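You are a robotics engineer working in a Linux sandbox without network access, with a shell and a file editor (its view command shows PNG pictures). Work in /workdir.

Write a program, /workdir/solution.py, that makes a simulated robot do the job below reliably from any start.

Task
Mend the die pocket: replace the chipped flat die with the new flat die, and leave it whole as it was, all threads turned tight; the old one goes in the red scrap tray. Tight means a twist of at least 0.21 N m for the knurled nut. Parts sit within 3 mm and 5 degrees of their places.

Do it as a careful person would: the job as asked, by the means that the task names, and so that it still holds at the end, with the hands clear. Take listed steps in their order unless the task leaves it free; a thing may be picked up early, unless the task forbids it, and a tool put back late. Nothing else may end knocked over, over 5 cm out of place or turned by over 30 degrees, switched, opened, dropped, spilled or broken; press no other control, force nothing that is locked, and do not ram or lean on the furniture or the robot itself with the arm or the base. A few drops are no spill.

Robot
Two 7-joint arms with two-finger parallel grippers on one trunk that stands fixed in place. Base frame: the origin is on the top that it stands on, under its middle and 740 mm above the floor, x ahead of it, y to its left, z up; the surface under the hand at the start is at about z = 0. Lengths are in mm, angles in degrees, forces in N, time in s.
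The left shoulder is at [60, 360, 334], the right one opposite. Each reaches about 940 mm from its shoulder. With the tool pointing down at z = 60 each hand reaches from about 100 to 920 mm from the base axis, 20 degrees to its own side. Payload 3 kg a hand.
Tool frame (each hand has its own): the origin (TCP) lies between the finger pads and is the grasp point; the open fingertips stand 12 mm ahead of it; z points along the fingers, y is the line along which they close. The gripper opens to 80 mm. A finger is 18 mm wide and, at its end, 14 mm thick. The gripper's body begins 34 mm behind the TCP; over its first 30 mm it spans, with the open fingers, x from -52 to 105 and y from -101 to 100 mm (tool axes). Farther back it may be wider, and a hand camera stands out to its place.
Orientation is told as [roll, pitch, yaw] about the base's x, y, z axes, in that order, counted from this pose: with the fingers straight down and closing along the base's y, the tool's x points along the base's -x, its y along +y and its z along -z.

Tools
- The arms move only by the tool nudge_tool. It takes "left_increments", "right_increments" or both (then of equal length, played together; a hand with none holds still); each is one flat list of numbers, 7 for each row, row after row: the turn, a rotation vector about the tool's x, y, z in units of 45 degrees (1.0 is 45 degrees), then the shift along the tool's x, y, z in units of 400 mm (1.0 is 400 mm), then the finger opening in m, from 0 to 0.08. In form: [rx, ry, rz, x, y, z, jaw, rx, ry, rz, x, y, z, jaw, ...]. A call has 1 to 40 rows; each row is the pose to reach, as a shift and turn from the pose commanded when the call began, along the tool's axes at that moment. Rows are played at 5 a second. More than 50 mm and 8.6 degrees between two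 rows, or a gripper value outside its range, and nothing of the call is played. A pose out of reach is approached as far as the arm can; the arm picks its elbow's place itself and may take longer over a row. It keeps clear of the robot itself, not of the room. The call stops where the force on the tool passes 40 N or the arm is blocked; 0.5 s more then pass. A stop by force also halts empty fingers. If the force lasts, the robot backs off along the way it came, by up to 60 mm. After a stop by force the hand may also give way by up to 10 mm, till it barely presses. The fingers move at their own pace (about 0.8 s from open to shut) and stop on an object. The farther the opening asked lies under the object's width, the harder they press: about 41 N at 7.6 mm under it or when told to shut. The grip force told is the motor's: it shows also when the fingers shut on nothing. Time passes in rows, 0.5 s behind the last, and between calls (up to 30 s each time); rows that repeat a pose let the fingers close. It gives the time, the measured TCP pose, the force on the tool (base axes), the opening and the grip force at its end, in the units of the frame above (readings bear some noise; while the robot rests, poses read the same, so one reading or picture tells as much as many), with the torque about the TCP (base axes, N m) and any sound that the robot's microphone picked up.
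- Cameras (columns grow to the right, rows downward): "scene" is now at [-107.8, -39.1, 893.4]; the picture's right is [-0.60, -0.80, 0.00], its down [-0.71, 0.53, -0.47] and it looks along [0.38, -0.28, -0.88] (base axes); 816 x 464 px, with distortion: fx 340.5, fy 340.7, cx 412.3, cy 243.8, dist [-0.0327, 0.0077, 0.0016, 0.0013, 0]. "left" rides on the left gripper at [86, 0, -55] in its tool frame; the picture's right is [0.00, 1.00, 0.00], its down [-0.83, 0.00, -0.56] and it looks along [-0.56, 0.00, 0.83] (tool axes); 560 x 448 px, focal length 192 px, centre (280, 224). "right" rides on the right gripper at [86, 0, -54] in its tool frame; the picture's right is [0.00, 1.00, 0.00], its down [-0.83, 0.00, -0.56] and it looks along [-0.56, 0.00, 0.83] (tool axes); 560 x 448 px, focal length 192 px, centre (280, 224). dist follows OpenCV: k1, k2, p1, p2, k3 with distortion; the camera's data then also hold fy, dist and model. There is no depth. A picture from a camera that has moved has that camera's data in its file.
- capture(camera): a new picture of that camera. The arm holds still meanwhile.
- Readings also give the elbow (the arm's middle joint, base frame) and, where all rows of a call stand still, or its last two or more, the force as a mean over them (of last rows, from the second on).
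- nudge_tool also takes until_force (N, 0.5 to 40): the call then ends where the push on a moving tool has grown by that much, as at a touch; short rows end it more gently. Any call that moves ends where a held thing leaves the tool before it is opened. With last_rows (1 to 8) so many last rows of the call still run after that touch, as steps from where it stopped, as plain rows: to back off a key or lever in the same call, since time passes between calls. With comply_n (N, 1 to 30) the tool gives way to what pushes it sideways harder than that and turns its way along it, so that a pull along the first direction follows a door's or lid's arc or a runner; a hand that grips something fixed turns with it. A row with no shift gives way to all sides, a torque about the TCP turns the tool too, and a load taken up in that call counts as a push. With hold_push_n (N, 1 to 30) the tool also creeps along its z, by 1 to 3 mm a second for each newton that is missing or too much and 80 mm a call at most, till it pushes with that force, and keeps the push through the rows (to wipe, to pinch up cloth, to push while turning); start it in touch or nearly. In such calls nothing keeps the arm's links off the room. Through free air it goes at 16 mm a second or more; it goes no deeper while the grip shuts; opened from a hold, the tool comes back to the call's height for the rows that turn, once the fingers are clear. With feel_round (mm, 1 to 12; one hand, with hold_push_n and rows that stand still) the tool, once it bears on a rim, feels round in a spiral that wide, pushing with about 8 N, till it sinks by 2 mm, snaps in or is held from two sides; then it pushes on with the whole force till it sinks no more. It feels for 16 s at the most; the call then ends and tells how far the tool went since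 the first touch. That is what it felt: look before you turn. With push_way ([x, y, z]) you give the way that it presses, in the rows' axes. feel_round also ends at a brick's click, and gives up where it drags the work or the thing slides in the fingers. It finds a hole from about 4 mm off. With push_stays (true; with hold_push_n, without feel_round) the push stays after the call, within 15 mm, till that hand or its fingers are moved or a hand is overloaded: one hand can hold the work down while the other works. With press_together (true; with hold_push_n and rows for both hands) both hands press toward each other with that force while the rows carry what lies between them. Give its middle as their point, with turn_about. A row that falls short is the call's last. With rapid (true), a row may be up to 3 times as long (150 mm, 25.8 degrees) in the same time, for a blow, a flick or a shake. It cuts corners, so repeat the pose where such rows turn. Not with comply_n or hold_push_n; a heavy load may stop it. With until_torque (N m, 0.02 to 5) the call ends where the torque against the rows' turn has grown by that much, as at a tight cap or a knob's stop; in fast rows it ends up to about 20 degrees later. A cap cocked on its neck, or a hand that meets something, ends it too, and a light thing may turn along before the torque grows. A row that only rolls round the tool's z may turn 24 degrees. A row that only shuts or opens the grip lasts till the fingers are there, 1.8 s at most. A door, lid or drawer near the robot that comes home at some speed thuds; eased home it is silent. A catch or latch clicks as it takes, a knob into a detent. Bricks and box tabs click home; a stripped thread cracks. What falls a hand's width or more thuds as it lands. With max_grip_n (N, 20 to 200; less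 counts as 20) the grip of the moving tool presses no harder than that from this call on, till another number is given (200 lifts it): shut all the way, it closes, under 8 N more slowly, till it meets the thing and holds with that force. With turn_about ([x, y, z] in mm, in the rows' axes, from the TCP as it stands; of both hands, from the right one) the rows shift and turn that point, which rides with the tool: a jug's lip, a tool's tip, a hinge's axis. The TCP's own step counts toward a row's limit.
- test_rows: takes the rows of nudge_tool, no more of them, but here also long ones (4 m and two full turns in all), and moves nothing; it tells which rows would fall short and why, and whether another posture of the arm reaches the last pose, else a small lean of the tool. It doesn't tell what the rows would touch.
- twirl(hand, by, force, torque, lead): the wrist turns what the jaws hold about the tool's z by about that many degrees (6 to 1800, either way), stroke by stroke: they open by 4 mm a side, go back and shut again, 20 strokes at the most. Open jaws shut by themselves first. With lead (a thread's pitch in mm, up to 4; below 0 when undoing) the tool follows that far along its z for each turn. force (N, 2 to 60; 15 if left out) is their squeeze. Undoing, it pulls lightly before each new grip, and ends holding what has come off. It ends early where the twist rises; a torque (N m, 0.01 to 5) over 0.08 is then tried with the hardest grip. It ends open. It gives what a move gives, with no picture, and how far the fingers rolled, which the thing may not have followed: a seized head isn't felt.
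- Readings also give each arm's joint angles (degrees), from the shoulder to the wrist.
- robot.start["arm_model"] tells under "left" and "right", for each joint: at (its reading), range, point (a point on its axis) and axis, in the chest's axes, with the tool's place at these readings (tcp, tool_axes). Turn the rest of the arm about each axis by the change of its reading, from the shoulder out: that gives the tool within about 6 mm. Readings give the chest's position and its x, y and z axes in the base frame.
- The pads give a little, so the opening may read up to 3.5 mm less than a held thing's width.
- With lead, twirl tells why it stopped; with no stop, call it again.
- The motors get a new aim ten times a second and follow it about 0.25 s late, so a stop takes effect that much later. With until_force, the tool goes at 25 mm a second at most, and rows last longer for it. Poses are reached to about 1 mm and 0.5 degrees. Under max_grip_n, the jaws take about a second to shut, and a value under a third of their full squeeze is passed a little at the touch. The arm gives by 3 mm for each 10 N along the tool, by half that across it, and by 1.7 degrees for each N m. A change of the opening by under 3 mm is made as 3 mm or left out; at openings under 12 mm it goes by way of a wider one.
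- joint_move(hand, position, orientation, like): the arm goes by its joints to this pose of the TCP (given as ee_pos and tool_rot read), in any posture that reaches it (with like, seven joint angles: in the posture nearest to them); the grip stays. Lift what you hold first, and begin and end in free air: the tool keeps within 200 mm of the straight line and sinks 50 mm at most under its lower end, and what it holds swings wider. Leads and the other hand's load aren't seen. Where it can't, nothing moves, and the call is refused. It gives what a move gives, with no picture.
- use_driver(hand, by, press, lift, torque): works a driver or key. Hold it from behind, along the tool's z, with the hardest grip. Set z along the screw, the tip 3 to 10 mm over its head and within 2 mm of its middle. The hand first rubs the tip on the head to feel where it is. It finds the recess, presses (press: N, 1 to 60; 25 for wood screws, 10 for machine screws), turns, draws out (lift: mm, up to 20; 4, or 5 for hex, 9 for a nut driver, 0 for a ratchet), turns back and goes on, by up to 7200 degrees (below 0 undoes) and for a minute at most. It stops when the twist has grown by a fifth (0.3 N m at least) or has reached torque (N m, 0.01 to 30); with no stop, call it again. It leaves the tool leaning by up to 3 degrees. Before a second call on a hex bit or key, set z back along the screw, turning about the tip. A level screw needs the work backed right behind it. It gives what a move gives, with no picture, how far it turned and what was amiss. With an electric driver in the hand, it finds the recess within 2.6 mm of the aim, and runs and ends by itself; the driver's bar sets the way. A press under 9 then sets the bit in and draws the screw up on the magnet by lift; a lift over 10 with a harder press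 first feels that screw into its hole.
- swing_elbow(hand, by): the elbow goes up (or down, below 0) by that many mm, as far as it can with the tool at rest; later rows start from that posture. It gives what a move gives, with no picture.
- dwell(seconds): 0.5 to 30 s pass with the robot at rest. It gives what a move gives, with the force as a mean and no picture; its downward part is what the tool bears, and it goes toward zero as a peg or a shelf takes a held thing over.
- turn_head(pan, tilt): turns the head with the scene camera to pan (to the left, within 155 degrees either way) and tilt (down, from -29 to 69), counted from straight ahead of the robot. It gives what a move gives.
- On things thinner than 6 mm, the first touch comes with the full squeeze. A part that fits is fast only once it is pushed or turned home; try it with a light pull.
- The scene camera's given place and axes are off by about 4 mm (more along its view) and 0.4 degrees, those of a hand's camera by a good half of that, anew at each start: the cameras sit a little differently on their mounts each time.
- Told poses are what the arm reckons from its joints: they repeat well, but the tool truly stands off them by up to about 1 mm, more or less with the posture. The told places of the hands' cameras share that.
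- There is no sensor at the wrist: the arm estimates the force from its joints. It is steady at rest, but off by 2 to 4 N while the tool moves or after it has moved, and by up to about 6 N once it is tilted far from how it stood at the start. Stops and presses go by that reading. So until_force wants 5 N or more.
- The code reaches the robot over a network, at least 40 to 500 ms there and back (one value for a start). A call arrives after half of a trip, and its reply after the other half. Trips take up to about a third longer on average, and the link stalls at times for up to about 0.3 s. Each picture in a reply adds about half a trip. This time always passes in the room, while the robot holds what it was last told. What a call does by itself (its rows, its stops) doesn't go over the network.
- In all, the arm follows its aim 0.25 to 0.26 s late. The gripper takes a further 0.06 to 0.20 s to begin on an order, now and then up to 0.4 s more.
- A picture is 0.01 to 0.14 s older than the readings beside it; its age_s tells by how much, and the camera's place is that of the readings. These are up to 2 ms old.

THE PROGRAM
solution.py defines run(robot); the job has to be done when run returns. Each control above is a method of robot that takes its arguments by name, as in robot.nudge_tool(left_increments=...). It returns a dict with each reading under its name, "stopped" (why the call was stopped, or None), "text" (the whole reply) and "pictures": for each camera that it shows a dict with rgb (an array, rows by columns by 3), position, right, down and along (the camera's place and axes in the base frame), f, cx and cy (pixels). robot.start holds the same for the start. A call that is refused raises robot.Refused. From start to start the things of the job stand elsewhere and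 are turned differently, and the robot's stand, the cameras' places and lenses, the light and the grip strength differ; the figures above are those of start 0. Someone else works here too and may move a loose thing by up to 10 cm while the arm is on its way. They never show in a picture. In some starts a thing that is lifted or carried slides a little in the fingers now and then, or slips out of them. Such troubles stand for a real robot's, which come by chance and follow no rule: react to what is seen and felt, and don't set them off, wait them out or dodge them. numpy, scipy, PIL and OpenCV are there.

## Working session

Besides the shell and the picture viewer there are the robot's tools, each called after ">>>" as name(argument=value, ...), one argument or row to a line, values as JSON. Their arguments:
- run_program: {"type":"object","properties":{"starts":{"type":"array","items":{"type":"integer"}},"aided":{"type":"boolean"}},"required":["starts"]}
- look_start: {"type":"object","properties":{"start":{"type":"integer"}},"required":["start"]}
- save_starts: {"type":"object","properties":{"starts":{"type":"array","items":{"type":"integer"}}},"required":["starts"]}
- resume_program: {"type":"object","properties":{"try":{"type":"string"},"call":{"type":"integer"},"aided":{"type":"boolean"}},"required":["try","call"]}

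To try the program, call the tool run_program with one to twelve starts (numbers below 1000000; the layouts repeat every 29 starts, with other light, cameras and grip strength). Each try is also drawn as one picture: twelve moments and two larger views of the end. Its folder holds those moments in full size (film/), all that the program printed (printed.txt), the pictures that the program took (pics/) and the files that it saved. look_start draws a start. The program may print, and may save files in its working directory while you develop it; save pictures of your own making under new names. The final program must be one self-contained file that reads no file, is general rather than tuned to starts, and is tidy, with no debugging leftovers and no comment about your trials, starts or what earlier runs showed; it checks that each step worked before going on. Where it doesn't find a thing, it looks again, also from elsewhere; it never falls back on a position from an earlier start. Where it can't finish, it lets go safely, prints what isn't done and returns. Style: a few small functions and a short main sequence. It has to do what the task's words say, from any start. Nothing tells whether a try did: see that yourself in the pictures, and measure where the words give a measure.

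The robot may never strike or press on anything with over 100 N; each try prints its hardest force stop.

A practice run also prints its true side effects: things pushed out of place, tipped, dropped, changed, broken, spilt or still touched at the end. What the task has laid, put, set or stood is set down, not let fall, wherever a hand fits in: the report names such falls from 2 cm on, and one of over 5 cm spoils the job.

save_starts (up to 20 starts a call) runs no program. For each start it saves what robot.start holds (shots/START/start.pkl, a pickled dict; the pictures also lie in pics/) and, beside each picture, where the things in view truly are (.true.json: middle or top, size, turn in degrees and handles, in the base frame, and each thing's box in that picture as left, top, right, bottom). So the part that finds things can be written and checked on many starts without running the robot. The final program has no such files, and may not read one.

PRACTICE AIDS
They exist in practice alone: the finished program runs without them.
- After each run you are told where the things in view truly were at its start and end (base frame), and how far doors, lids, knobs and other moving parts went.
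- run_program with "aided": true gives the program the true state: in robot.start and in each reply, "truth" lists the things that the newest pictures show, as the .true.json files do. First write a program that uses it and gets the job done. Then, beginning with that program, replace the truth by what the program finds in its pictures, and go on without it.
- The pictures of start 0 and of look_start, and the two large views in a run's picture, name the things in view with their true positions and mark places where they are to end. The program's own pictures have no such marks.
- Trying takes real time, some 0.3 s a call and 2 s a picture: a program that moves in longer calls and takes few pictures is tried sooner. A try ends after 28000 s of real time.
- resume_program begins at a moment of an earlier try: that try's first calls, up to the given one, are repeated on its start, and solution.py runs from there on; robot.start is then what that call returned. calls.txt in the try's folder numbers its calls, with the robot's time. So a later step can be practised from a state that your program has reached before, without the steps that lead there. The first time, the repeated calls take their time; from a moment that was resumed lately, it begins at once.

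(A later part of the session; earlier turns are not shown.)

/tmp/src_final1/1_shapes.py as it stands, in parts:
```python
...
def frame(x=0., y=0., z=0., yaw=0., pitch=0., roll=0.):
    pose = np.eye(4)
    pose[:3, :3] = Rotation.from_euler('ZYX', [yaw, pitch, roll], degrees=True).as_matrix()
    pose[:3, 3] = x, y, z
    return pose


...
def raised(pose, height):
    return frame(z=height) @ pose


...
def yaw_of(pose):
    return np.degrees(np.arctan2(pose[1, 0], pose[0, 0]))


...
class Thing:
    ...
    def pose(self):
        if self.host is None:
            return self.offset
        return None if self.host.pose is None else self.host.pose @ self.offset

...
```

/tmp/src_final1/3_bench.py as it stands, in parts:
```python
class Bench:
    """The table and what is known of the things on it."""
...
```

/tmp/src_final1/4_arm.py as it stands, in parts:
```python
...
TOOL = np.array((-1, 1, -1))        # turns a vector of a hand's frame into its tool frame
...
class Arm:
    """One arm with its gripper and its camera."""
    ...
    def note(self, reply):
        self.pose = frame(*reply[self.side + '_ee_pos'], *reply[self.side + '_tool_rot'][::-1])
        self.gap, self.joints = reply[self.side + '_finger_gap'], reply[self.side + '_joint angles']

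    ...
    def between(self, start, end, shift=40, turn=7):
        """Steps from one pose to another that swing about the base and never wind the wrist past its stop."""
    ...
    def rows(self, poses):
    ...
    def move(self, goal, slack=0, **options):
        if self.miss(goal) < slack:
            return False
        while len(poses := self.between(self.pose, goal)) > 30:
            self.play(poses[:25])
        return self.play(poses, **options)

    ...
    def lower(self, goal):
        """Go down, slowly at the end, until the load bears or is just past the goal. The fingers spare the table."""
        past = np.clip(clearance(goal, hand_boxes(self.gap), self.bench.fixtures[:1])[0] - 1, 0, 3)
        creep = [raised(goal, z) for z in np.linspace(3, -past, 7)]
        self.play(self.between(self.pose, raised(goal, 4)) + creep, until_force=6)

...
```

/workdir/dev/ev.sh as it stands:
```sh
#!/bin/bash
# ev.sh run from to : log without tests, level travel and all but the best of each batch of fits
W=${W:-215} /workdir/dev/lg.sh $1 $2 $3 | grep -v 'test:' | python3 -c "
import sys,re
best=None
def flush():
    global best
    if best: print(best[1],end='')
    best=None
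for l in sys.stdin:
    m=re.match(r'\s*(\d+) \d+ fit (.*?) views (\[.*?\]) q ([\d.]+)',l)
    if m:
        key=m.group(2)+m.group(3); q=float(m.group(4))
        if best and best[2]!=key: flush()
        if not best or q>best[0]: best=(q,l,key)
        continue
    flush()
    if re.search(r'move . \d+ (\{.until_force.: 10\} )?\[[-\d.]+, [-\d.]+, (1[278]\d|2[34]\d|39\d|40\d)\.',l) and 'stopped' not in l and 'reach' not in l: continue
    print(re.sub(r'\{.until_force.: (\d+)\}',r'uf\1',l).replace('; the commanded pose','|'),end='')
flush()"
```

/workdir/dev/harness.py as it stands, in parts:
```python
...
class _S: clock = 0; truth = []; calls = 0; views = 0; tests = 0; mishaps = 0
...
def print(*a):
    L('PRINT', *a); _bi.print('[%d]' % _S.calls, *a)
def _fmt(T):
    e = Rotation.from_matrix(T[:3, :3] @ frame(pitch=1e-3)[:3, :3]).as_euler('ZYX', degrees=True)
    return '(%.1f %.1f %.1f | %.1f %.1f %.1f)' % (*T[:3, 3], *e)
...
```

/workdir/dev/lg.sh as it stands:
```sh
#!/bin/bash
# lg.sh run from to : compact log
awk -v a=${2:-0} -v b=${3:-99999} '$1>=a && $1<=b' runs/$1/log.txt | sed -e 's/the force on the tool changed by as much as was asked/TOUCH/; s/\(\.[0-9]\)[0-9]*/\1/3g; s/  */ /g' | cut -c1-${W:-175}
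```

```bash
cd /workdir && cat src/3_bench.py src/4_arm.py
```

```text
class Bench:
    """The table and what is known of the things on it."""

    def __init__(self):
        self.pocket = Thing('die pocket', POCKET, loose=False)
        self.tray = Thing('scrap tray', TRAY, FLIPS[:2], loose=False, walls=TRAY_WALLS)
        self.old_die, self.new_die = Thing('chipped die', OLD_DIE, FLIPS), Thing('new die', NEW_DIE)
        self.clamps = [Thing('clamp', CLAMP, FLIPS[::2], mark=clamp_mark()) for _ in CLAMP_SEATS]
        self.nuts = [Thing('nut', NUT, SPINS) for _ in NUT_SEATS]
        riders = [self.old_die, *self.clamps, *self.nuts]
        for rider, seat in zip(riders, [DIE_SEAT, *CLAMP_SEATS, *NUT_SEATS]):
            rider.host, rider.offset, rider.seat = self.pocket, seat, seat
        self.new_die.seat = DIE_SEAT
        self.things = [self.pocket, self.tray, self.new_die, *riders]
        self.stand = boxes(frame(), STAND)
        self.fixtures = [Box(frame(z=-50), np.array((2000, 2000, 50)))] + [     # higher up, the arms keep clear unaided
            Box(frame(*centre[:2]), np.array((size[0] / 2, size[1] / 2, min(size[2], 25))))
            for centre, size, *_ in STAND]
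        self.lanes, self.ends = np.arange(-450, 451, 30), np.full(31, 700)
        self.spots = np.zeros((0, 3))

    def measure(self, view):
        """Take from an overview where the bare table ends, and where there is room to set things down."""
        wood = np.uint8(view.colours == WOOD)
        points = grid(np.arange(400, 711, 10), self.lanes, [0])
        bare = read(cv2.erode(wood, np.ones((9, 9))), view.project(points))
        self.ends = grey_closing((bare * points[:, 0]).reshape(-1, len(self.lanes)).max(0, initial=400), 7) + 10
        self.fixtures += [Box(frame(end, lane, 0, pitch=26) @ frame(100, 0, 150), np.array((100, 25, 150)))
                          for end, lane in zip(self.ends, self.lanes)]      # the leaflet leans back from there
        points = grid(np.arange(130, 560, 30), np.arange(-480, 481, 30), [0])
        self.spots = points[read(cv2.blur(np.float32(wood), (33, 33)), view.project(points)) > .97]

    def on_table(self, points):
        x, y = points[:, 0], points[:, 1]
        return (x > -80) & (abs(y) < 650) & (x < np.interp(y, self.lanes, self.ends))

    def around(self, *left_out):
        """The boxes of all things whose place is known, but for these."""
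        return [box for thing in self.things if thing not in left_out and thing.pose is not None
                for box in boxes(thing.pose, thing.walls)]

    def obstacles(self, *left_out):
        return self.fixtures + self.around(*left_out)

    def guesses(self, thing, views, lying):
        riders = [rider for rider in self.things if rider.host is thing]
        return search(thing, views, self.around(thing, *riders), self.on_table, lying)

    def fit(self, thing, views, guesses, give, favour=0, **freedom):
        """The best fit from these guesses, with some favour for the first; the thing's mark tells its ends apart."""
        host, offset, fits = thing.host, thing.offset, []
        for guess in guesses:
            thing.place(guess)
            fits.append(refine(thing, views, self.stand + self.around(thing), guess, give, **freedom))
        thing.host, thing.offset = host, offset
        merits = [fit.quality + .15 * shows_mark(thing, views, fit.pose) + favour * (fit is fits[0]) for fit in fits]
        return fits[np.argmax(merits)]

    def host_at(self, pose):
        """The pocket or the tray, if the pose lies over it."""
        return next((host for host in (self.pocket, self.tray)
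                     if (abs(relative(host.pose, pose)[:2, 3]) < host.half[:2]).all()), None)

    def gaps(self, thing, poses):
        """For each pose of a thing, how far its body is from all but the table."""
        return clearance(poses, boxes(frame(), thing.solids[:1]), self.obstacles(thing)[1:])

    def floats(self, thing, pose):
        return abs(pose[2, 3] - thing.depth(pose)) > 7 and self.gaps(thing, pose)[0] > 3

    def settle(self, thing, pose):
        """Note a thing's pose. What has nothing to lean on is levelled; what rests on another thing moves with it."""
        host = self.host_at(pose) if thing.loose else None
        alone = self.gaps(thing, pose)[0] > 3
        flat = thing.tip(pose) < (32 if alone else 5) and pose[2, 3] - thing.depth(pose) < (8 if alone else 2.5)
        thing.place(thing.rested(pose) if flat and not host else pose, host)

# ---------------------------------------------------------------- moving

TOOL = np.array((-1, 1, -1))        # turns a vector of a hand's frame into its tool frame
HUB = np.array((290, 0))            # open air that both hands reach at any turn of the wrist
CAMERA = frame(-85.7, 0, 54.8, 90, 0, 145.8)    # on the hand, give or take its mount
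HOVER = 42                          # height from which a part is approached


class Arm:
    """One arm with its gripper and its camera."""

    def __init__(self, robot, side, bench):
        self.robot, self.side, self.bench, self.sign = robot, side, bench, 1 if side == 'left' else -1
        self.base = np.array(robot.start['arm_model'][side]['point'][0][:2])
        self.camera, self.mount_give = CAMERA, (2, 2, 4, .3, .3, .3)
        self.load, self.load_gap = None, 0
        self.due = None             # where the load is first looked for if it slips out
        self.balked = False         # whether the load would not go into its place as it is held
        self.snags = []             # poses at which the hand was held up
        self.note(robot.start)
        self.jaw = min(self.gap, 80)

    def note(self, reply):
        self.pose = frame(*reply[self.side + '_ee_pos'], *reply[self.side + '_tool_rot'][::-1])
        self.gap, self.joints = reply[self.side + '_finger_gap'], reply[self.side + '_joint angles']

    def look(self):
        picture = self.robot.capture(camera=self.side)['pictures'][self.side]
        return View(picture, self.pose @ self.camera, self.pose, self.gap)

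    def polar(self, poses):
        """Reach and bearing from the arm's base, height, the wrist's turn from mid-range, pitch and roll."""
        x, y = (poses[..., :2, 3] - self.base).T
        bearing, yaw, pitch, roll = np.degrees([
            np.arctan2(y, x), np.arctan2(poses[..., 1, 0], poses[..., 0, 0]),
            -np.arcsin(poses[..., 2, 0].clip(-1, 1)), np.arctan2(poses[..., 2, 1], poses[..., 2, 2])])
        wrist = wrap(yaw - bearing + 45 * self.sign)
        return np.array([np.hypot(x, y), bearing, poses[..., 2, 3], wrist, pitch, roll]).T

    def pose_at(self, reach, bearing, z, wrist, pitch=0, roll=0):
        place = self.base + reach * np.array([np.cos(np.radians(bearing)), np.sin(np.radians(bearing))])
        return frame(*place, z, wrist + bearing - 45 * self.sign, pitch, roll)

    def upright(self, place, z, wrist):
        return self.pose_at(*self.polar(frame(*place, z))[:3], wrist)

    def between(self, start, end, shift=40, turn=7):
        """Steps from one pose to another that swing about the base and never wind the wrist past its stop."""
        start, end = self.polar(start), self.polar(end)
        change = end - start
        length = np.linalg.norm([change[0], np.radians(change[1]) * max(start[0], end[0]), change[2]])
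        angle = abs(change[1] + change[3]) + np.hypot(*change[4:])
        count = int(max(length / shift, angle / turn)) + 1
        return [self.pose_at(*(start + change * (k + 1) / count)) for k in range(count)]

    def along(self, route, shift, turn):
        return [pose for start, end in zip(route, route[1:]) for pose in self.between(start, end, shift, turn)]

    def lifted(self, pose, level, share=0):
        """The pose at this level at least, and that share of the way to the hub."""
        place, hub = self.polar(pose), self.polar(frame(*HUB))
        return self.pose_at(*(place + share * (hub - place))[:2], max(level, place[2] - 1), *place[3:])

    def pole_gap(self, poses, place):
        """How far the gripper's body, a bar crossed by the camera's bracket, is from an upright pole."""
        pole = np.c_[np.tile(place, (len(poses), 1)), poses[:, 2, 3] + 60]
        x, y, _ = placed(np.linalg.inv(poses), pole[:, None])[:, 0].T
        return np.min([np.hypot((abs(x - middle) - a).clip(0), (abs(y) - b).clip(0))
                       for middle, a, b in ((0, 28, 100), (-26, 78, 28))], axis=0)

    def strain(self, poses):
        """How awkward each pose is: near, far, twisted, behind the mast, by the robot or low. 100 is hopeless."""
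        poses = np.reshape(poses, (-1, 4, 4))
        reach, bearing, height, wrist, _, _ = self.polar(poses @ frame(z=170)).T
        ahead = self.polar(poses)[:, 0] - reach
        room = np.minimum(self.pole_gap(poses, self.base * (1, -1)) - 93, self.pole_gap(poses, (0, 0)) - 30)
        excess = np.array([(340 - reach) / 75, (reach + (ahead - 50).clip(0) - 700) / 100, (abs(wrist) - 110) / 52,
                           (-self.sign * bearing - 82) / 13, (60 - room) / 65, (145 + ahead / 2 - height) / 50])
        snags = sum(abs(relative(snag, poses) - np.eye(4))[:, :3].dot((60, 60, 60, 1)).max(1) < 40
                    for snag in self.snags)
        return 100 * (excess.clip(0) ** 2).max(0) + 35 * snags

    def room(self, poses, jaw, *left_out):
        """For each pose, how far the hand stays from the table and the things on it."""
        return clearance(poses, hand_boxes(jaw), self.bench.obstacles(self.load, *left_out))

    def rows(self, poses):
        steps = relative(self.pose, np.array(poses))
        turns = Rotation.from_matrix(steps[:, :3, :3]).as_rotvec(degrees=True)
        for before, turn in zip(turns, turns[1:]):      # keep counting past half a turn
            axis = turn / (np.linalg.norm(turn) + 1e-9)
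            turn += 360 * axis * np.round((before - turn) @ axis / 360)
        rows = np.c_[turns * TOOL / 45, steps[:, :3, 3] * TOOL / 400, np.full(len(poses), self.jaw / 1000)]
        return {self.side + '_increments': rows.ravel().tolist()}

    def is_clear(self, *route):
        carried = hand_boxes(self.jaw) + (boxes(self.load.offset, self.load.solids[:1]) if self.load else [])
        return clearance(self.along(route, 20, 15), carried, self.bench.obstacles(self.load)).min() > 8

    def gate(self, pose, level, via_hub):
        """Where the way from a pose reaches the level: straight above it, or slanting away if the robot is close."""
        straight, slanted = self.lifted(pose, level), self.lifted(pose, level, .2)
        return slanted if (via_hub or self.strain(straight) > 50) and self.is_clear(pose, slanted) else straight

    def route(self, goal, *further):
        """Poses that lead up, over everything and down to the goal, or None if the arm cannot follow them."""
        for level, via_hub in product((125, 180, 240), (False, True)):
            level = level if via_hub else max(level, goal[2, 3], self.pose[2, 3] - 1)
            route = [self.gate(pose, level, via_hub) for pose in (self.pose, goal)]
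            route[1:1] = [self.upright(HUB, gate[2, 3], self.polar(gate)[3]) for gate in route if via_hub]
            if self.is_clear(*route):
                if self.follows(self.along([self.pose, *route, goal, *further], 250, 60)):
                    return [*route, goal]
                if via_hub:
                    break
        return None

    def follows(self, poses):
        try:
            return 'every row is in reach' in self.robot.test_rows(**self.rows(poses))['text']
        except self.robot.Refused:
            return False

    def play(self, poses, **options):
        """Run through the poses. Tells whether a touch that the options ask for ended the run."""
        reply = self.robot.nudge_tool(**self.rows(poses), **options)
        self.note(reply)
        stop = reply['stopped'] or ''
        if self.load and (self.gap < self.load_gap - 5 or 'left the tool' in stop):
            part, self.load = self.load, None
            part.place(self.due)
            part.fell, part.falls = True, part.falls + 1
            raise Mishap(f'the {part.name} slipped out of the fingers')
        if 'asked' in stop or 'feel_round' in options:
            return True
        if stop or self.miss(poses[-1]) > 7:
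            if "robot's body" in reply['text']:     # give the forearm more room round the mast
                self.note(self.robot.swing_elbow(hand=self.side, by=-50))
            raise self.snag(stop or 'the hand does not get there')
        return False

    def miss(self, pose):
        """How far the hand is from the pose, in mm or half degrees."""
        miss = relative(pose, self.pose)
        return max(*abs(miss[:3, 3]), 2 * np.degrees(Rotation.from_matrix(miss[:3, :3]).magnitude()))

    def snag(self, reason):
        self.snags.append(self.pose)
        return Mishap(reason)

    def move(self, goal, slack=0, **options):
        if self.miss(goal) < slack:
            return False
        while len(poses := self.between(self.pose, goal)) > 30:
            self.play(poses[:25])
        return self.play(poses, **options)

    def descend(self, goal):
        if self.move(goal, 2, until_force=10):
            raise self.snag('the hand met something on its way down')

    def rise(self):
        """Go up out of the work: straight, or slanting toward the hub where the robot itself is in the way."""
        ways = [self.lifted(self.pose, min(self.pose[2, 3] + HOVER, 125), share) for share in (0, .1, .2, .4)]
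        self.move(next((way for way in ways if self.follows(self.between(self.pose, way))), ways[0]), 2)

    def lower(self, goal):
        """Go down, slowly at the end, until the load bears or is just past the goal. The fingers spare the table."""
        past = np.clip(clearance(goal, hand_boxes(self.gap), self.bench.fixtures[:1])[0] - 1, 0, 3)
        creep = [raised(goal, z) for z in np.linspace(3, -past, 7)]
        self.play(self.between(self.pose, raised(goal, 4)) + creep, until_force=6)

    def roll(self, jaw, angle):
        """Set the jaws, then turn the hand anticlockwise about its own axis."""
        self.jaw, turns = jaw, np.linspace(0, angle, int(abs(angle) / 23) + 2)
        self.play([self.pose @ frame(yaw=turn) for turn in turns])

    def twist(self, angle, torque):
        """Turn what is between the jaws clockwise by the angle at most. Tells whether the twist rose to the torque."""
        reply = self.robot.twirl(hand=self.side, by=angle, force=40, torque=torque, lead=PITCH)
        self.note(reply)
        return 'rose to the torque' in (reply['stopped'] or '')

    def press(self, poses, force, **options):
        """Run through the poses while pressing straight down."""
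        self.play(poses, hold_push_n=force, push_way=(-self.pose[2, :3] * TOOL).tolist(), **options)

    def travel(self, goal):
        route = self.route(goal)
        if route is None:
            raise Mishap('the hand finds no way there')
        for pose in route[:-1]:
            self.move(pose, 3)
        self.descend(goal)

    def unwind(self):
        """Over many moves the joints may wind up against each other; set them straight in open air."""
        if abs(self.joints[2]) > 60 or abs(self.joints[4]) > 130 or self.joints[5] < 0:
            home = self.upright(HUB, 260, 0)
            if self.route(home):
                self.travel(home)
            straight = [-self.sign * self.polar(home)[1], 0, 0, 140, 0, 50, -45]
            with suppress(self.robot.Refused):
                self.note(self.robot.joint_move(hand=self.side, position=home[:3, 3].tolist(),
                                                orientation=[0, 0, float(yaw_of(home))], like=straight))

    def set_jaw(self, jaw):
        self.jaw = min(jaw, 80)
        self.play([self.pose] * 2)

    def park(self):
        """Swing out to the side, clear of the table and of the other arm."""
        self.travel(self.pose_at(480, 90 * self.sign, 400, 45 * self.sign))
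```

```bash
cd /workdir && ls runs/048_start7017 runs/048_start7017/film; sed -n 255,275p src/5_job.py; W=400 dev/lg.sh 048_start7017 470 492 | grep -v 'test:' | cut -c1-420 | head -60
```

```text
runs/048_start7017:
calls.txt
film
film.png
log.txt
pics
printed.txt
solution.py
views.pkl

runs/048_start7017/film:
00_0s.png
01_47s.png
02_94s.png
03_119s.png
04_169s.png
05_241s.png
06_339s.png
07_472s.png
08_651s.png
09_762s.png
10_904s.png
11_1067s.png
                    return grip
        return None

    def slides(self, arm, part):
        """Shifts, the best first, by which the part can slide to where it is easier to take; lengthwise is safest."""
        poses, widths, costs = self.pinches(part)
        options = []
        for way, length in product(range(0, 360, 15), (30, 60, 100, 150)):
            shifts = np.array([frame(*step * frame(yaw=way)[:3, 0]) for step in range(0, length + 1, 10)])
            gaps = self.bench.gaps(part, shifts @ part.pose)
            if gaps.min() > min(gaps[0] - 1, 5):
                hands, end = shifts[-1] @ poses, (shifts[-1] @ part.pose)[:3, 3]
                cramps = arm.strain(hands) + (costs - costs.min()) / 2
                best = cramps.argsort()[:24]
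                room = clearance(hands[best], hand_boxes(widths.min() + 16), self.bench.obstacles(part)[1:])
                cramp = (cramps[best] + 4 * (15 - room).clip(0)).min() + max(120 - end[0], 0)     # not toward the robot
                sideways = abs(np.sin(np.radians(way - yaw_of(part.pose)))) * (part.half[0] - part.half[1])
                rut = sum(np.linalg.norm(end - used) < 40 for used in part.trail)
                options.append((cramp + 3 * sideways + 40 * rut + length / 5, shifts[-1]))
        return [shift for cost, shift in sorted(options, key=lambda option: option[0]) if cost < 280]

 476 509 move l 20 [171.5, -258.3, 124.7] [-0.1, -14.9, -134.7] F [1.5, 0.6, -0.8] Mz 0.0 gap 0.0 36.5 J 63 28 16 116 11 29 -68 
 477 511 move l 1 {'until_force': 10} [171.5, -258.6, 88.1] [-0.1, -14.9, -134.9] F [0.3, 0.2, -0.9] Mz 0.0 gap 0.0 37.0 J 63 33 16 115 10 25 -68 
 478 514 move l 8 {'until_force': 6} [172.1, -259.5, 47.5] [-0.1, -14.9, -135.4] F [-0.2, -1.0, -0.3] Mz -0.0 gap 0.0 36.1 J 63 38 16 114 9 22 -69 stopped in row 6 (left hand): TOUCH; the commanded pose now lies on the row's line, as far along as the tool got
 479 517 move l 37 {'hold_push_n': 10, 'push_way': [0.2571327931546963, 0.0016866435833651217, 0.9]} [194.1, -274.5, 47.1] [0.0, -12.3, -134.9] F [0.1, 1.1, 2.2] Mz -0.0 gap 0.0 0.1 J 65 40 12 108 6 26 -67 stopped in row 13 (left hand): the force on the tool passed its limit at 40 N (the readings are from after the stop); the commanded pose is now the measured one
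 479 517 PRINT Trying again: stopped in row 13 (left hand): the force on the tool passed its limit at 40 N (the readings are from after the stop); the commanded pose is now the measured one.
 479 517 BACK_OFF new die
 481 519 move l 2 [193.7, -273.4, 88.4] [0.1, -12.3, -134.9] F [0.4, -1.2, -0.9] Mz -0.0 gap 0.0 0.0 J 60 36 17 110 2 29 -63 
 482 520 move l 2 [194.1, -273.7, 89.3] [0.1, -12.4, -134.9] F [0.0, -0.9, -0.4] Mz -0.0 gap 28.1 0.0 J 60 36 17 110 2 29 -63 
 483 520 fit new die views [43] q 0.30 (139.0 -246.4 17.0 | -23.3 0.0 0.0) moved [-2.3 -0.9 0. ] ERR [-20. 10.6 -0. ] yaw 0.7 tilt 0 
 483 520 FIND new die (194.1 -273.7 89.3 | -134.9 -12.4 0.1)
 486 522 move l 1 [193.4, -274.8, 125.3] [0.2, -12.3, -135.0] F [-1.3, 0.3, -0.9] Mz -0.1 gap 28.1 0.1 J 50 34 27 110 -7 33 -56 
 487 526 move l 19 [220.6, -197.7, 124.4] [0.2, -0.1, 106.1] F [-1.7, 0.8, -1.3] Mz -0.0 gap 28.1 0.0 J 29 32 45 119 -34 42 -157 
```

```bash
cd /workdir && sed -n 474,484p runs/048_start7017/calls.txt | cut -c1-600; cat runs/048_start7017/printed.txt | tail -20; cat dev/build.sh; ls dev
```

```text
474 503.1 s test_rows
475 503.2 s test_rows
476 508.6 s nudge_tool
477 510.8 s nudge_tool
478 514.0 s nudge_tool
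479 517.2 s nudge_tool
480 517.3 s test_rows
481 518.7 s nudge_tool
482 520.0 s nudge_tool
483 520.2 s capture
484 520.5 s test_rows
[168] Trying again: the nut slipped out of the fingers.
[479] Trying again: stopped in row 13 (left hand): the force on the tool passed its limit at 40 N (the readings are from after the stop); the commanded pose is now the measured one.
[852] The die pocket is mended.
calls 859 views 93 tests 404 clock 1067 wall 707 cpu 73
#!/bin/bash
cd /workdir
if [ "$1" = clean ]; then cat src/*.py > solution.py; else cat src/*.py dev/harness.py $1 > solution.py; fi
python -c "import ast;ast.parse(open('/workdir/solution.py').read())" && wc -l solution.py
__pycache__
a.py
b.py
build.sh
cls.py
ed.py
ev.sh
fitgeo.py
fitgeo2.py
harness.py
lg.sh
lib.py
m0.png
m1.png
mount2.npy
o1.txt
ortho.py
p_cal.py
p_data.py
p_drag.py
p_drops.py
p_hand.py
p_off.py
p_pitch.py
p_post.py
p_self.py
p_stuck.py
p_touch.py
p_tq.py
p_tray.py
q.py
sheet.py
short.sh
show.py
sim.py
sim2.py
sim3.py
stats.py
t42.py
t57.py
t57b.py
t_basin.py
t_cal.py
t_die.py
t_dim.py
t_drift.py
t_end.py
t_find.py
t_mark.py
t_mark2.py
t_mark3.py
t_mark4.py
t_mark5.py
t_scene.py
t_tray.py
tv.py
vis0.py
```

View /workdir/runs/048_start7017/film/07_472s.png

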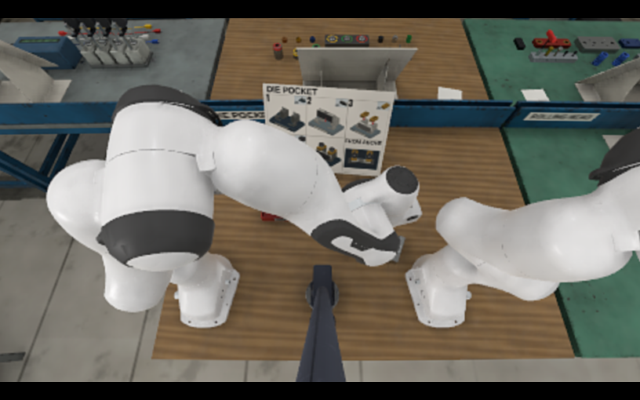

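```bash
cd /workdir && cat dev/lg.sh; grep -n "^479" runs/048_start7017/log.txt | cut -c1-900; cat dev/p_drag.py | head -60; sed -n 1,200p dev/harness.py
```

```text
#!/bin/bash
# lg.sh run from to : compact log
awk -v a=${2:-0} -v b=${3:-99999} '$1>=a && $1<=b' runs/$1/log.txt | sed -e 's/the force on the tool changed by as much as was asked/TOUCH/; s/\(\.[0-9]\)[0-9]*/\1/3g; s/  */ /g' | cut -c1-${W:-175}
def _run(robot):
    job = Job(robot); bench = job.bench
    in_tray = Goal(bench.tray, [frame(x, 0, z, yaw, roll=roll) for (z, roll), yaw, x in product(((8, 0), (1, 90)), (0, 25, -25), (0, 18, -18))])
    try:
        job.persist(job.survey)
        job.persist(job.carry, bench.new_die, in_tray)
        print('done')
    except GiveUp as e: print('GIVEUP', e)
    job.persist(job.withdraw)


# ================= development harness =================
import pickle as _pk, time as _time, traceback as _tb, builtins as _bi
_log = open('log.txt', 'w')
_T0 = _time.time()
class _S: clock = 0; truth = []; calls = 0; views = 0; tests = 0; mishaps = 0
np.set_printoptions(suppress=True, precision=1, linewidth=200)
def L(*a):
    _log.write('%4d %5.0f ' % (_S.calls, _S.clock) + ' '.join(str(x) for x in a) + '\n'); _log.flush()
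def print(*a):
    L('PRINT', *a); _bi.print('[%d]' % _S.calls, *a)
def _fmt(T):
    e = Rotation.from_matrix(T[:3, :3] @ frame(pitch=1e-3)[:3, :3]).as_euler('ZYX', degrees=True)
    return '(%.1f %.1f %.1f | %.1f %.1f %.1f)' % (*T[:3, 3], *e)
_NAMES = {'die pocket': 'die pocket', 'scrap tray': 'scrap tray', 'new die': 'flat die', 'chipped die': 'chipped flat die', 'clamp': 'die clamp', 'nut': 'knurled nut'}
def _err(thing, T):
    c = [t for t in _S.truth if t['name'] == _NAMES[thing.name] and 'centre' in t]
    if not c: return ''
    t = min(c, key=lambda t: np.linalg.norm(T[:3, 3] - t['centre'])); p = np.array(t['centre'], float)
    if thing.name == 'die pocket': p[2] = 8
    if thing.name == 'scrap tray': p[2] = 13
    if thing.name == 'nut': p += 3 * T[:3, 2]
    y = wrap(yaw_of(T) - t['yaw'] - 90 * (thing.name == 'clamp'))
    return 'ERR %s yaw %s tilt %s' % (T[:3, 3] - p, '-' if thing.round else '%.1f' % y, t['tilt'])
class _Robot:
    def __init__(s, r): s._r = r; s.start = r.start; s.Refused = r.Refused
    def __getattr__(s, name):
        def call(**kw):
            _S.calls += 1
            try: r = getattr(s._r, name)(**kw)
            except s.Refused as e:
                L('REFUSED', name, e); raise
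            _S.clock = r.get('clock', _S.clock)
            if name == 'capture':
                _S.truth = r.get('truth', []); _S.pic = r['pictures'][kw['camera']]
            elif name == 'test_rows':
                _S.tests += 1
                if 'every row' not in r['text']: L('   test:', r['text'][:170].replace('\n', ' '))
            elif name == 'joint_move':
                L('   JOINT_MOVE', r[kw['hand'] + '_joint angles'], r['stopped'] or '')
            elif name == 'twirl':
                h = kw['hand']; L('   twirl', kw['by'], r[h + '_ee_pos'], r[h + '_tool_rot'], r['stopped'], [l for l in r['text'].split('\n') if 'rolled' in l or 'strokes' in l or 'sound' in l])
            elif name == 'nudge_tool':
                h = 'left' if 'left_increments' in kw else 'right'
                L('   move', h[0], len(kw[h + '_increments']) // 7, {k: v for k, v in kw.items() if 'incr' not in k} or '', r[h + '_ee_pos'], r[h + '_tool_rot'], 'F', r[h + '_wrist_force'], 'Mz', r[h + '_moment'][2], 'gap', r[h + '_finger_gap'], r[h + '_grasp_force'], 'J', ' '.join('%.0f' % q for q in r[h + '_joint angles']), r['stopped'] or '',
                  *[l for l in r['text'].split('\n') if 'sound' in l or 'reach' in l or 'feel' in l or 'felt' in l or 'sank' in l or 'touch' in l])
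            return r
        return call
_look = Arm.look
def look(self):
    v = _look(self); _S.views += 1; v.number = _S.views
    pic = dict(_S.pic); pic['rgb'] = cv2.imencode('.png', pic['rgb'], [cv2.IMWRITE_PNG_COMPRESSION, 1])[1] if SAVE_RGB else None
    with open('views.pkl', 'ab') as f:
        _pk.dump(dict(n=_S.views, call=_S.calls, pic=pic, camera=self.camera, hand=self.pose, gap=self.gap, truth=_S.truth, things=[t.pose for t in self.bench.things], mark=self.bench.new_die.mark and tuple(self.bench.new_die.mark), spots=self.bench.spots, side=self.side, ends=self.bench.ends), f)
    return v
SAVE_RGB = False
Arm.look = look
_fit = Bench.fit
def fit(self, thing, views, guesses, *a, **k):
    f = _fit(self, thing, views, guesses, *a, **k)
    L('  fit', thing.name, 'views', [getattr(v, 'number', 0) for v in views], 'q %.2f' % f.quality, _fmt(f.pose), 'moved', f.pose[:3, 3] - guesses[0][:3, 3], _err(thing, f.pose),
      'mount %s' % f.mount[:3, 3] if np.any(f.mount[:3, 3]) else '', 'hold ' + _fmt(relative(thing.host.pose, f.pose)) if isinstance(thing.host, Arm) else '')
    return f
Bench.fit = fit
def _wrap(cls, name):
    f = getattr(cls, name)
    def g(self, *a, **k):
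        L(name.upper(), *[getattr(x, 'name', None) or (_fmt(x) if getattr(x, 'shape', 0) == (4, 4) else getattr(getattr(x, 'host', 0), 'name', x)) for x in a])
        return f(self, *a, **k)
    setattr(cls, name, g)
_wrap(Arm, 'unwind') if 0 else None
for _n in ('overview', 'survey', 'find', 'choose_grip', 'approach', 'lift', 'put', 'back_off', 'unscrew', 'screw_on', 'withdraw', 'drag', 'inspect', 'return_tray', 'choose_shove'):
    if hasattr(Job, _n): _wrap(Job, _n)
_run = run
def run(robot):
    try: _run(_Robot(robot))
    except Exception:
        L(_tb.format_exc()); _bi.print(_tb.format_exc()[-700:])
    _bi.print('calls %d views %d tests %d clock %.0f wall %.0f cpu %.0f' % (_S.calls, _S.views, _S.tests, _S.clock, _time.time() - _T0, _time.process_time()))
```

```bash
cd /workdir && python3 - <<'E'
import pickle
f=open('runs/048_start7017/views.pkl','rb')
vs=[]
while True:
    try: vs.append(pickle.load(f))
    except EOFError: break
import numpy as np
np.set_printoptions(suppress=True,precision=1,linewidth=200)
for v in vs:
    if 440<v['call']<500:
        print(v['n'],v['call'],v['hand'][:3,3])
        for t in v['truth']:
            print('    ',t['name'],t.get('centre'),t.get('yaw'),t.get('tilt'),t.get('size'))
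        last=v
print([None if p is None else p[:3,3] for p in last['things']])
E
sed -n 1,80p src/1_shapes.py; ls runs/048_start7017/pics | head -50 | tr '\n' ' '
```

```text
43 483 [ 194.1 -273.7   89.3]
     die pocket [181.0, -90.0, 37.0] -120.0 0 [150.0, 92.0, 74.0]
     flat die [159.0, -257.0, 17.0] -24.0 0 [90.0, 20.0, 34.0]
     die clamp [339.0, -29.0, 6.0] -150.0 0 [26.0, 50.0, 12.0]
     die clamp [399.0, 360.0, 6.0] -90.0 0 [26.0, 50.0, 12.0]
     knurled nut [311.0, -241.0, 8.0] -164.0 0 [28.0, 28.0, 16.0]
     knurled nut [311.0, -152.0, 8.0] -77.0 0 [28.0, 28.0, 16.0]
     chipped flat die [301.0, 130.0, 21.0] -89.0 0 [90.0, 20.0, 34.0]
     red scrap tray None -90.0 None [148.0, 88.0]
     scrap tray [300.0, 130.0, 15.0] -90.0 0 [160.0, 100.0, 30.0]
     leaflet [543.0, -13.0, 133.0] -95.0 0 [420.0, 193.0, 265.0]
44 488 [ 220.6 -197.7  124.4]
     die pocket [181.0, -90.0, 37.0] -120.0 0 [150.0, 92.0, 74.0]
     flat die [159.0, -257.0, 17.0] -24.0 0 [90.0, 20.0, 34.0]
     die clamp [339.0, -29.0, 6.0] -150.0 0 [26.0, 50.0, 12.0]
     die clamp [399.0, 360.0, 6.0] -90.0 0 [26.0, 50.0, 12.0]
     knurled nut [311.0, -241.0, 8.0] -164.0 0 [28.0, 28.0, 16.0]
     knurled nut [311.0, -152.0, 8.0] -77.0 0 [28.0, 28.0, 16.0]
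     chipped flat die [301.0, 130.0, 21.0] -89.0 0 [90.0, 20.0, 34.0]
     red scrap tray None -90.0 None [148.0, 88.0]
     scrap tray [300.0, 130.0, 15.0] -90.0 0 [160.0, 100.0, 30.0]
     leaflet [543.0, -13.0, 133.0] -95.0 0 [420.0, 193.0, 265.0]
[array([181.4, -88.9,   8. ]), array([300.5, 131. ,  13. ]), array([ 141.3, -245.6,   17. ]), array([299.9, 130.6,  21. ]), array([338.7, -28.6,   6. ]), array([399.2, 359.9,   6. ]), array([ 311.3, -240. ,   11. ]), array([ 310.9, -150.8,   11. ])]
"""Mend the die pocket: nuts and clamps off, chipped die to the tray, new die in, clamps and nuts on.

Lengths are in mm and angles in degrees. Poses are 4 x 4 matrices in the base frame. A hand's frame
is its tool frame turned half round about y, so that a hand pointing down has its z axis up.
"""
from collections import namedtuple
from contextlib import suppress
from functools import partial
from itertools import chain, product

import cv2
import numpy as np
from scipy.ndimage import grey_closing
from scipy.spatial.transform import Rotation


class Mishap(Exception):
    """A step did not work; it can be tried again after a fresh look."""


class GiveUp(Exception):
    """The job cannot be finished."""


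# ---------------------------------------------------------------- geometry

def frame(x=0., y=0., z=0., yaw=0., pitch=0., roll=0.):
    pose = np.eye(4)
    pose[:3, :3] = Rotation.from_euler('ZYX', [yaw, pitch, roll], degrees=True).as_matrix()
    pose[:3, 3] = x, y, z
    return pose


def nudged(pose, step, axes=np.eye(3)):
    """The pose(s) shifted by step[:3] and turned about their origin by step[3:], both along axes."""
    out = np.array(pose)
    out[..., :3, :3] = Rotation.from_rotvec(step[..., 3:] @ axes.T, degrees=True).as_matrix() @ out[..., :3, :3]
    out[..., :3, 3] += step[..., :3] @ axes.T
    return out


def raised(pose, height):
    return frame(z=height) @ pose


def placed(pose, points):
    return points @ np.swapaxes(pose[..., :3, :3], -1, -2) + pose[..., None, :3, 3]


def relative(origin, pose):
    return np.linalg.inv(origin) @ pose


def apart(pose, other):
    """The distance across the table."""
    return np.linalg.norm((pose - other)[..., :2, 3], axis=-1)


def tilt(pose):
    return np.degrees(np.arccos(np.clip(pose[..., 2, 2], -1, 1)))


def yaw_of(pose):
    return np.degrees(np.arctan2(pose[1, 0], pose[0, 0]))


def wrap(angle):
    return (angle + 180) % 360 - 180


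def grid(*axes):
    return np.array(list(product(*axes)), float)


# ---------------------------------------------------------------- the things of the job

WOOD, BLUE, RED, YELLOW, GREY, DARK = 1, 2, 4, 8, 16, 32
METAL = GREY | DARK
CORNERS = grid((-1, 1), (-1, 1), (-1, 1))
FLIPS = [frame(), frame(yaw=180), frame(roll=180), frame(pitch=180)]
000_left.json 000_left.png 000_right.json 000_right.png 000_scene.json 000_scene.png 010_scene.json 010_scene.png 018_left.json 018_left.png 022_left.json 022_left.png 027_left.json 027_left.png 031_left.json 031_left.png 036_left.json 036_left.png 040_left.json 040_left.png 049_left.json 049_left.png 054_left.json 054_left.png 059_left.json 059_left.png 064_left.json 064_left.png 068_left.json 068_left.png 073_left.json 073_left.png 078_left.json 078_left.png 082_left.json 082_left.png 128_left.json 128_left.png 134_left.json 134_left.png 140_left.json 140_left.png 146_left.json 146_left.png 149_left.json 149_left.png 191_left.json 191_left.png 197_left.json 197_left.png 
```

```bash
cd /workdir && cat > dev/p_drag2.py <<'E'
def _run(robot):
    bench = Bench(); arm = Arm(robot, 'left', bench); arm.jaw = 0
    start = arm.pose
    print('start', _fmt(start))
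    d = np.array((np.cos(np.radians(-33)), np.sin(np.radians(-33)), 0))
    end = frame(*(start[:3, 3] + 150 * d), yaw_of(start))
    path = arm.between(start, end, 5, 4)
    for k in range(0, 18, 2):
        poses = [arm.pose] * (4 if k == 0 else 0) + [frame(z=arm.pose[2, 3] - p[2, 3]) @ p for p in path[k:k + 2]]
        r = robot.nudge_tool(**arm.rows(poses), hold_push_n=10, push_way=(-arm.pose[2, :3] * TOOL).tolist())
        arm.note(r)
        print(k, _fmt(arm.pose), r['left_wrist_force'], r['left_moment'], r['left_joint angles'], r['left_elbow'], r['stopped'])
        if r['stopped']:
            print(r['text'])
            break
    robot.capture(camera='scene'); robot.capture(camera='left')
    print([(t['name'], t.get('centre'), t.get('yaw'), t.get('tilt')) for t in _S.truth if t['name'] == 'flat die'])
E
dev/build.sh dev/p_drag2.py
```

```text
1426 solution.py
```

>>> resume_program(
  try="048_start7017",
  call=478,
  aided=true,
)

```text
start 7017: the program ran to its end; ended at 525 s after 11 calls; force stops 0; side effects: dp die is still touched; picture: runs/049_start7017/film.png
truly, at the start (base frame, mm): die pocket middle [181.0, -90.0, 37.0], turned -121.0 degrees; flat die middle [65.0, -240.0, 17.0], turned -20.0 degrees; die clamp middle [212.0, -70.0, 56.0], turned -121.0 degrees; die clamp middle [178.0, -127.0, 56.0], turned -121.0 degrees; knurled nut middle [211.0, -70.0, 70.0], turned -121.0 degrees; knurled nut middle [178.0, -127.0, 70.0], turned -121.0 degrees; chipped flat die middle [175.0, -87.0, 33.0], turned -121.0 degrees; red scrap tray top [300.0, 130.0, 4.0], turned -90.0 degrees; leaflet middle [543.0, -13.0, 133.0], turned -95.0 degrees; leaflet middle [841.0, -120.0, 133.0], turned 90.0 degrees; job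 card middle [820.0, -560.0, 0.0], turned 77.0 degrees; job card middle [560.0, 320.0, 0.0], turned -103.0 degrees; scrap tray middle [300.0, 130.0, 15.0], turned -90.0 degrees
truly, at the end (base frame, mm): die pocket middle [181.0, -90.0, 37.0], turned -120.0 degrees; flat die middle [201.0, -284.0, 17.0], turned -26.0 degrees; die clamp middle [339.0, -29.0, 6.0], turned -150.0 degrees; knurled nut middle [311.0, -241.0, 8.0], turned -164.0 degrees; leaflet middle [543.0, -13.0, 133.0], turned -95.0 degrees; scrap tray middle [300.0, 130.0, 15.0], turned -90.0 degrees
[0] start (172.1 -259.4 47.5 | -135.4 -14.9 -0.1)
[1] 0 (177.8 -265.0 47.4 | -135.4 -14.3 -0.1) [-3.0, 3.6, 8.8] [-0.06, -0.12, -0.1] [63.7, 39.1, 14.6, 112.0, 8.4, 23.0, -68.4] [156.9, 116.0, 528.9] None
[2] 2 (187.6 -270.8 47.1 | -135.4 -13.0 -0.1) [-2.8, 2.8, 10.4] [0.05, -0.06, -0.12] [64.5, 40.0, 13.2, 109.7, 7.1, 25.0, -67.5] [156.9, 112.9, 525.1] None
[3] 4 (192.7 -276.3 46.9 | -135.4 -11.9 0.1) [-3.3, 2.1, 9.6] [-0.01, 0.17, 0.05] [65.6, 40.7, 11.8, 107.8, 6.0, 26.4, -66.3] [155.0, 110.1, 520.7] None
[4] 6 (201.1 -281.9 46.9 | -135.3 -11.4 -0.2) [-5.0, 2.8, 10.7] [-0.04, -0.3, 0.02] [65.6, 41.7, 11.4, 105.6, 5.5, 28.2, -66.3] [156.9, 107.1, 516.0] None
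[5] 8 (208.9 -287.3 46.7 | -135.3 -10.3 0.0) [-2.5, 2.2, 8.0] [-0.05, -0.08, 0.01] [66.3, 42.5, 10.2, 103.5, 4.5, 29.6, -65.5] [157.1, 103.8, 512.1] None
[6] 10 (215.6 -292.2 46.4 | -135.2 -9.0 -0.2) [-2.1, 6.0, 10.9] [-0.02, -0.22, -0.03] [67.1, 43.5, 9.1, 101.2, 3.4, 31.6, -64.5] [155.9, 99.9, 506.8] None
[7] 12 (222.8 -298.4 46.6 | -135.8 -8.6 -0.1) [-5.1, 2.4, 9.8] [0.29, -0.08, -0.08] [67.1, 44.6, 8.8, 98.9, 2.8, 33.0, -65.0] [157.1, 97.0, 502.0] None
[8] 14 (232.9 -303.1 46.3 | -135.3 -7.2 0.1) [-2.1, 1.6, 11.7] [0.14, -0.04, 0.03] [67.8, 45.6, 7.5, 96.6, 1.7, 34.7, -63.9] [157.1, 93.9, 497.1] None
[9] 16 (239.3 -308.0 46.4 | -135.3 -6.6 0.2) [-1.6, 3.5, 8.3] [-0.16, -0.04, 0.01] [66.6, 46.7, 8.5, 94.5, -0.7, 36.0, -62.4] [162.0, 93.1, 492.1] None
[11] [('flat die', [201.0, -284.0, 17.0], -26.0, 0)]
calls 11 views 0 tests 0 clock 524 wall 273 cpu 1
```

```bash
cd /workdir && cat > dev/p_drag2.py <<'E'
def _run(robot):
    bench = Bench(); arm = Arm(robot, 'left', bench); arm.jaw = 0
    start = arm.pose.copy(); start = frame(171.8, -259, 46, -135, -15, 0)
    d = np.array((np.cos(np.radians(-30)), np.sin(np.radians(-30)), 0))
    end = frame(*(start[:3, 3] + 150 * d), yaw_of(start))
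    path = [start] + arm.between(start, end, 5, 4)
    poses = path[:1] * 4 + path
    print(len(poses))
    r = robot.nudge_tool(**arm.rows(poses), hold_push_n=10, push_way=(-arm.pose[2, :3] * TOOL).tolist())
    arm.note(r)
    print(_fmt(arm.pose), r['left_wrist_force'], r['left_moment'], r['left_joint angles'], r['left_elbow'], r['stopped'])
    print(r['text'])
    robot.capture(camera='scene'); robot.capture(camera='left')
    print([(t['name'], t.get('centre'), t.get('yaw'), t.get('tilt')) for t in _S.truth if t['name'] == 'flat die'])
E
dev/build.sh dev/p_drag2.py
```

```text
1423 solution.py
```

>>> resume_program(
  try="048_start7017",
  call=478,
  aided=true,
)

```text
start 7017: the program ran to its end; ended at 523 s after 3 calls; force stops 0; side effects: dp die is still touched; picture: runs/050_start7017/film.png
truly, at the start (base frame, mm): die pocket middle [181.0, -90.0, 37.0], turned -121.0 degrees; flat die middle [65.0, -240.0, 17.0], turned -20.0 degrees; die clamp middle [212.0, -70.0, 56.0], turned -121.0 degrees; die clamp middle [178.0, -127.0, 56.0], turned -121.0 degrees; knurled nut middle [211.0, -70.0, 70.0], turned -121.0 degrees; knurled nut middle [178.0, -127.0, 70.0], turned -121.0 degrees; chipped flat die middle [175.0, -87.0, 33.0], turned -121.0 degrees; red scrap tray top [300.0, 130.0, 4.0], turned -90.0 degrees; leaflet middle [543.0, -13.0, 133.0], turned -95.0 degrees; leaflet middle [841.0, -120.0, 133.0], turned 90.0 degrees; job card middle [820.0, -560.0, 0.0], turned 77.0 degrees; job card middle [560.0, 320.0, 0.0], turned -103.0 degrees; scrap tray middle [300.0, 130.0, 15.0], turned -90.0 degrees
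truly, at the end (base frame, mm): die pocket middle [181.0, -90.0, 37.0], turned -120.0 degrees; flat die middle [264.0, -308.0, 17.0], turned -25.0 degrees; die clamp middle [339.0, -29.0, 6.0], turned -150.0 degrees; knurled nut middle [311.0, -241.0, 8.0], turned -164.0 degrees; knurled nut middle [311.0, -152.0, 8.0], turned -77.0 degrees; leaflet middle [543.0, -13.0, 133.0], turned -95.0 degrees
[0] 37
[1] (302.3 -333.7 45.4 | -134.6 -0.2 0.0) [-1.9, 1.2, 8.6] [0.12, -0.22, -0.03] [68.6, 55.0, 2.8, 77.1, -2.9, 47.9, -62.5] [167.9, 74.0, 447.9] None
[1] clock: 522.1
left_ee_pos: [302.3, -333.7, 45.4]
left_tool_rot: [0.0, -0.2, -134.6]
left_wrist_force: [-1.9, 1.2, 8.6]
left_moment: [0.12, -0.22, -0.03]
left_finger_gap: 0.0
left_grasp_force: 36.4
left_joint angles: [68.6, 55.0, 2.8, 77.1, -2.9, 47.9, -62.5]
left_elbow: [167.9, 74.0, 447.9]
right_ee_pos: [60.5, -839.0, 400.8]
right_tool_rot: [-0.1, 0.0, -89.8]
right_wrist_force: [-1.0, -1.3, -0.3]
right_moment: [-0.01, 0.08, 0.05]
right_finger_gap: 80.0
right_grasp_force: 0.0
right_joint angles: [-44.5, -19.3, -40.5, 123.8, -13.2, 71.6, 10.6]
right_elbow: [-10.0, -366.9, 653.0]
left joints allow a turn about the tool's z of: [160.0, -10.0]
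chest position: [-0.0, 0.2, 334.0]
chest axes: [[1.0, 0.0, 0.0001], [0.0, 1.0, -0.0001], [-0.0001, 0.0001, 1.0]]
head pan, tilt: [0.0, 66.0]
[3] [('flat die', [264.0, -308.0, 17.0], -25.0, 0)]
calls 3 views 0 tests 0 clock 522 wall 4 cpu 1
```

```bash
cd /workdir && cat > dev/p_nop.py <<'E'
def _run(robot):
    r = robot.capture(camera='left')
    print([(t['name'], t.get('centre'), t.get('yaw'), t.get('tilt')) for t in _S.truth if t['name'] == 'flat die'])
E
dev/build.sh dev/p_nop.py; dev/ev.sh 048_start7017 380 480 | cut -c1-200 | grep -v "^ *[0-9]* [0-9]* fit" | tail -40; dev/ev.sh 048_start289 480 612 | cut -c1-230 | grep -E "DRAG|hold_push|PRINT|fit new"
```

```text
1412 solution.py
 412 477 CHOOSE_GRIP new die die pocket
 412 477 DRAG new die
 477 511 move l 1 uf10 [171.5, -258.6, 88.1] [-0.1, -14.9, -134.9] F [0.3, 0.2, -0.9] Mz 0.0 gap 0.0 37.0 J 63 33 16 115 10 25 -68 
 478 514 move l 8 uf6 [172.1, -259.5, 47.5] [-0.1, -14.9, -135.4] F [-0.2, -1.0, -0.3] Mz -0.0 gap 0.0 36.1 J 63 38 16 114 9 22 -69 stopped in row 6 (left hand): TOUCH| now lies on 
 479 517 move l 37 {'hold_push_n': 10, 'push_way': [0.2571327931546963, 0.0016866435833651217, 0.9]} [194.1, -274.5, 47.1] [0.0, -12.3, -134.9] F [0.1, 1.1, 2.2] Mz -0.0 gap 0.0 0.1 J 65 40 12 108 6 2
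 479 517 PRINT Trying again: stopped in row 13 (left hand): the force on the tool passed its limit at 40 N (the readings are from after the stop)| is now the measured one.
 479 517 BACK_OFF new die
 513 685 PRINT Trying again: stopped in row 3 (left hand): the arm was blocked (arm near the robot's body)| is now the measured one.
 517 689 fit new die views [43] q 0.10 (65.3 -242.2 17.0 | -19.0 0.0 -0.0) moved [ 0.7 -2.4 0. ] ERR [-48.7 -19.2 -0. ] yaw -0.0 tilt 0 
 550 714 fit new die views [44, 45] q 0.78 (112.8 -223.4 16.4 | -19.3 0.1 -0.3) moved [ 0.6 0.2 -1.2] ERR [-1.2 -0.4 -0.6] yaw -0.3 tilt 0 
 550 714 DRAG new die
 612 768 move l 37 {'hold_push_n': 10, 'push_way': [0.26050450864264835, -0.00337012840533836, 0.9]} [184.4, -249.7, 47.6] [-0.1, -10.6, -134.8] F [-0.5, 0.5, 1.5] Mz 0.2 gap 0.0 0.0 J 89 38 -10 112 33 28 -83 stoppe
 612 768 PRINT Trying again: stopped in row 17 (left hand): the force on the tool passed its limit at 40 N (the readings are from after the stop)| is now the measured one.
```

>>> resume_program(
  try="048_start7017",
  call=479,
  aided=true,
)

```text
start 7017: the program ran to its end; ended at 517 s after 1 calls; force stops 1, the hardest at 40 N; side effects: dp die is still touched; picture: runs/051_start7017/film.png
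truly, at the start (base frame, mm): die pocket middle [181.0, -90.0, 37.0], turned -121.0 degrees; flat die middle [65.0, -240.0, 17.0], turned -20.0 degrees; die clamp middle [212.0, -70.0, 56.0], turned -121.0 degrees; die clamp middle [178.0, -127.0, 56.0], turned -121.0 degrees; knurled nut middle [211.0, -70.0, 70.0], turned -121.0 degrees; knurled nut middle [178.0, -127.0, 70.0], turned -121.0 degrees; chipped flat die middle [175.0, -87.0, 33.0], turned -121.0 degrees; red scrap tray top [300.0, 130.0, 4.0], turned -90.0 degrees; leaflet middle [543.0, -13.0, 133.0], turned -95.0 degrees; leaflet middle [841.0, -120.0, 133.0], turned 90.0 degrees; job card middle [820.0, -560.0, 0.0], turned 77.0 degrees; job card middle [560.0, 320.0, 0.0], turned -103.0 degrees; scrap tray middle [300.0, 130.0, 15.0], turned -90.0 degrees
truly, at the end (base frame, mm): die pocket middle [181.0, -90.0, 37.0], turned -120.0 degrees; flat die middle [159.0, -257.0, 17.0], turned -24.0 degrees; die clamp middle [339.0, -29.0, 6.0], turned -150.0 degrees; knurled nut middle [311.0, -241.0, 8.0], turned -164.0 degrees; chipped flat die middle [301.0, 130.0, 21.0], turned -89.0 degrees; scrap tray middle [300.0, 130.0, 15.0], turned -90.0 degrees; leaflet middle [543.0, -13.0, 133.0], turned -95.0 degrees
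[1] [('flat die', [159.0, -257.0, 17.0], -24.0, 0)]
calls 1 views 0 tests 0 clock 0 wall 2 cpu 1
```

```bash
cd /workdir && cat > dev/p_drag2.py <<'E'
def _run(robot):
    bench = Bench(); bench.things = []; arm = Arm(robot, 'left', bench); arm.jaw = 0
    rng = np.random.default_rng(1)
    def die():
        robot.capture(camera='left')
        t = [t for t in _S.truth if t['name'] == 'flat die'][0]
        return frame(*t['centre'], t['yaw']), t['tilt']
    def up():
        arm.move(frame(*arm.pose[:2, 3], 90, -135, -15))
    up()
    for along, force in ((33, 10), (33, 7), (20, 10), (0, 10)):
        res = []
        for k in range(8):
            T, tl = die()
            if tl: print('tilted', tl); return
            axis = T[:3, 0] * np.sign(T[0, 0])
            way = 1 if T[0, 3] < 190 else -1
            p = T[:3, 3] + way * along * axis + rng.normal(0, 1, 3)
            start = frame(*p[:2], 46, -135, -15)
            arm.move(raised(start, 42)); arm.lower(start)
            goal = np.array((245, -295, 0)) if way > 0 else np.array((160, -256, 0))
            d = goal - T[:3, 3]; d[2] = 0
            end = frame(*(start[:3, 3] + d), -135, -7)
            path = [start] + arm.between(start, end, 5, 4)
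            r = robot.nudge_tool(**arm.rows(path[:1] * 4 + path), hold_push_n=force, push_way=(-arm.pose[2, :3] * TOOL).tolist())
            arm.note(r)
            up()
            T2, _ = die()
            res.append('%s%d/%d' % ('STOP' if r['stopped'] else '', np.linalg.norm((T2 - T)[:2, 3]), np.linalg.norm(d)))
        print(along, force, res, _fmt(T2))
E
dev/build.sh dev/p_drag2.py
```

```text
1439 solution.py
```

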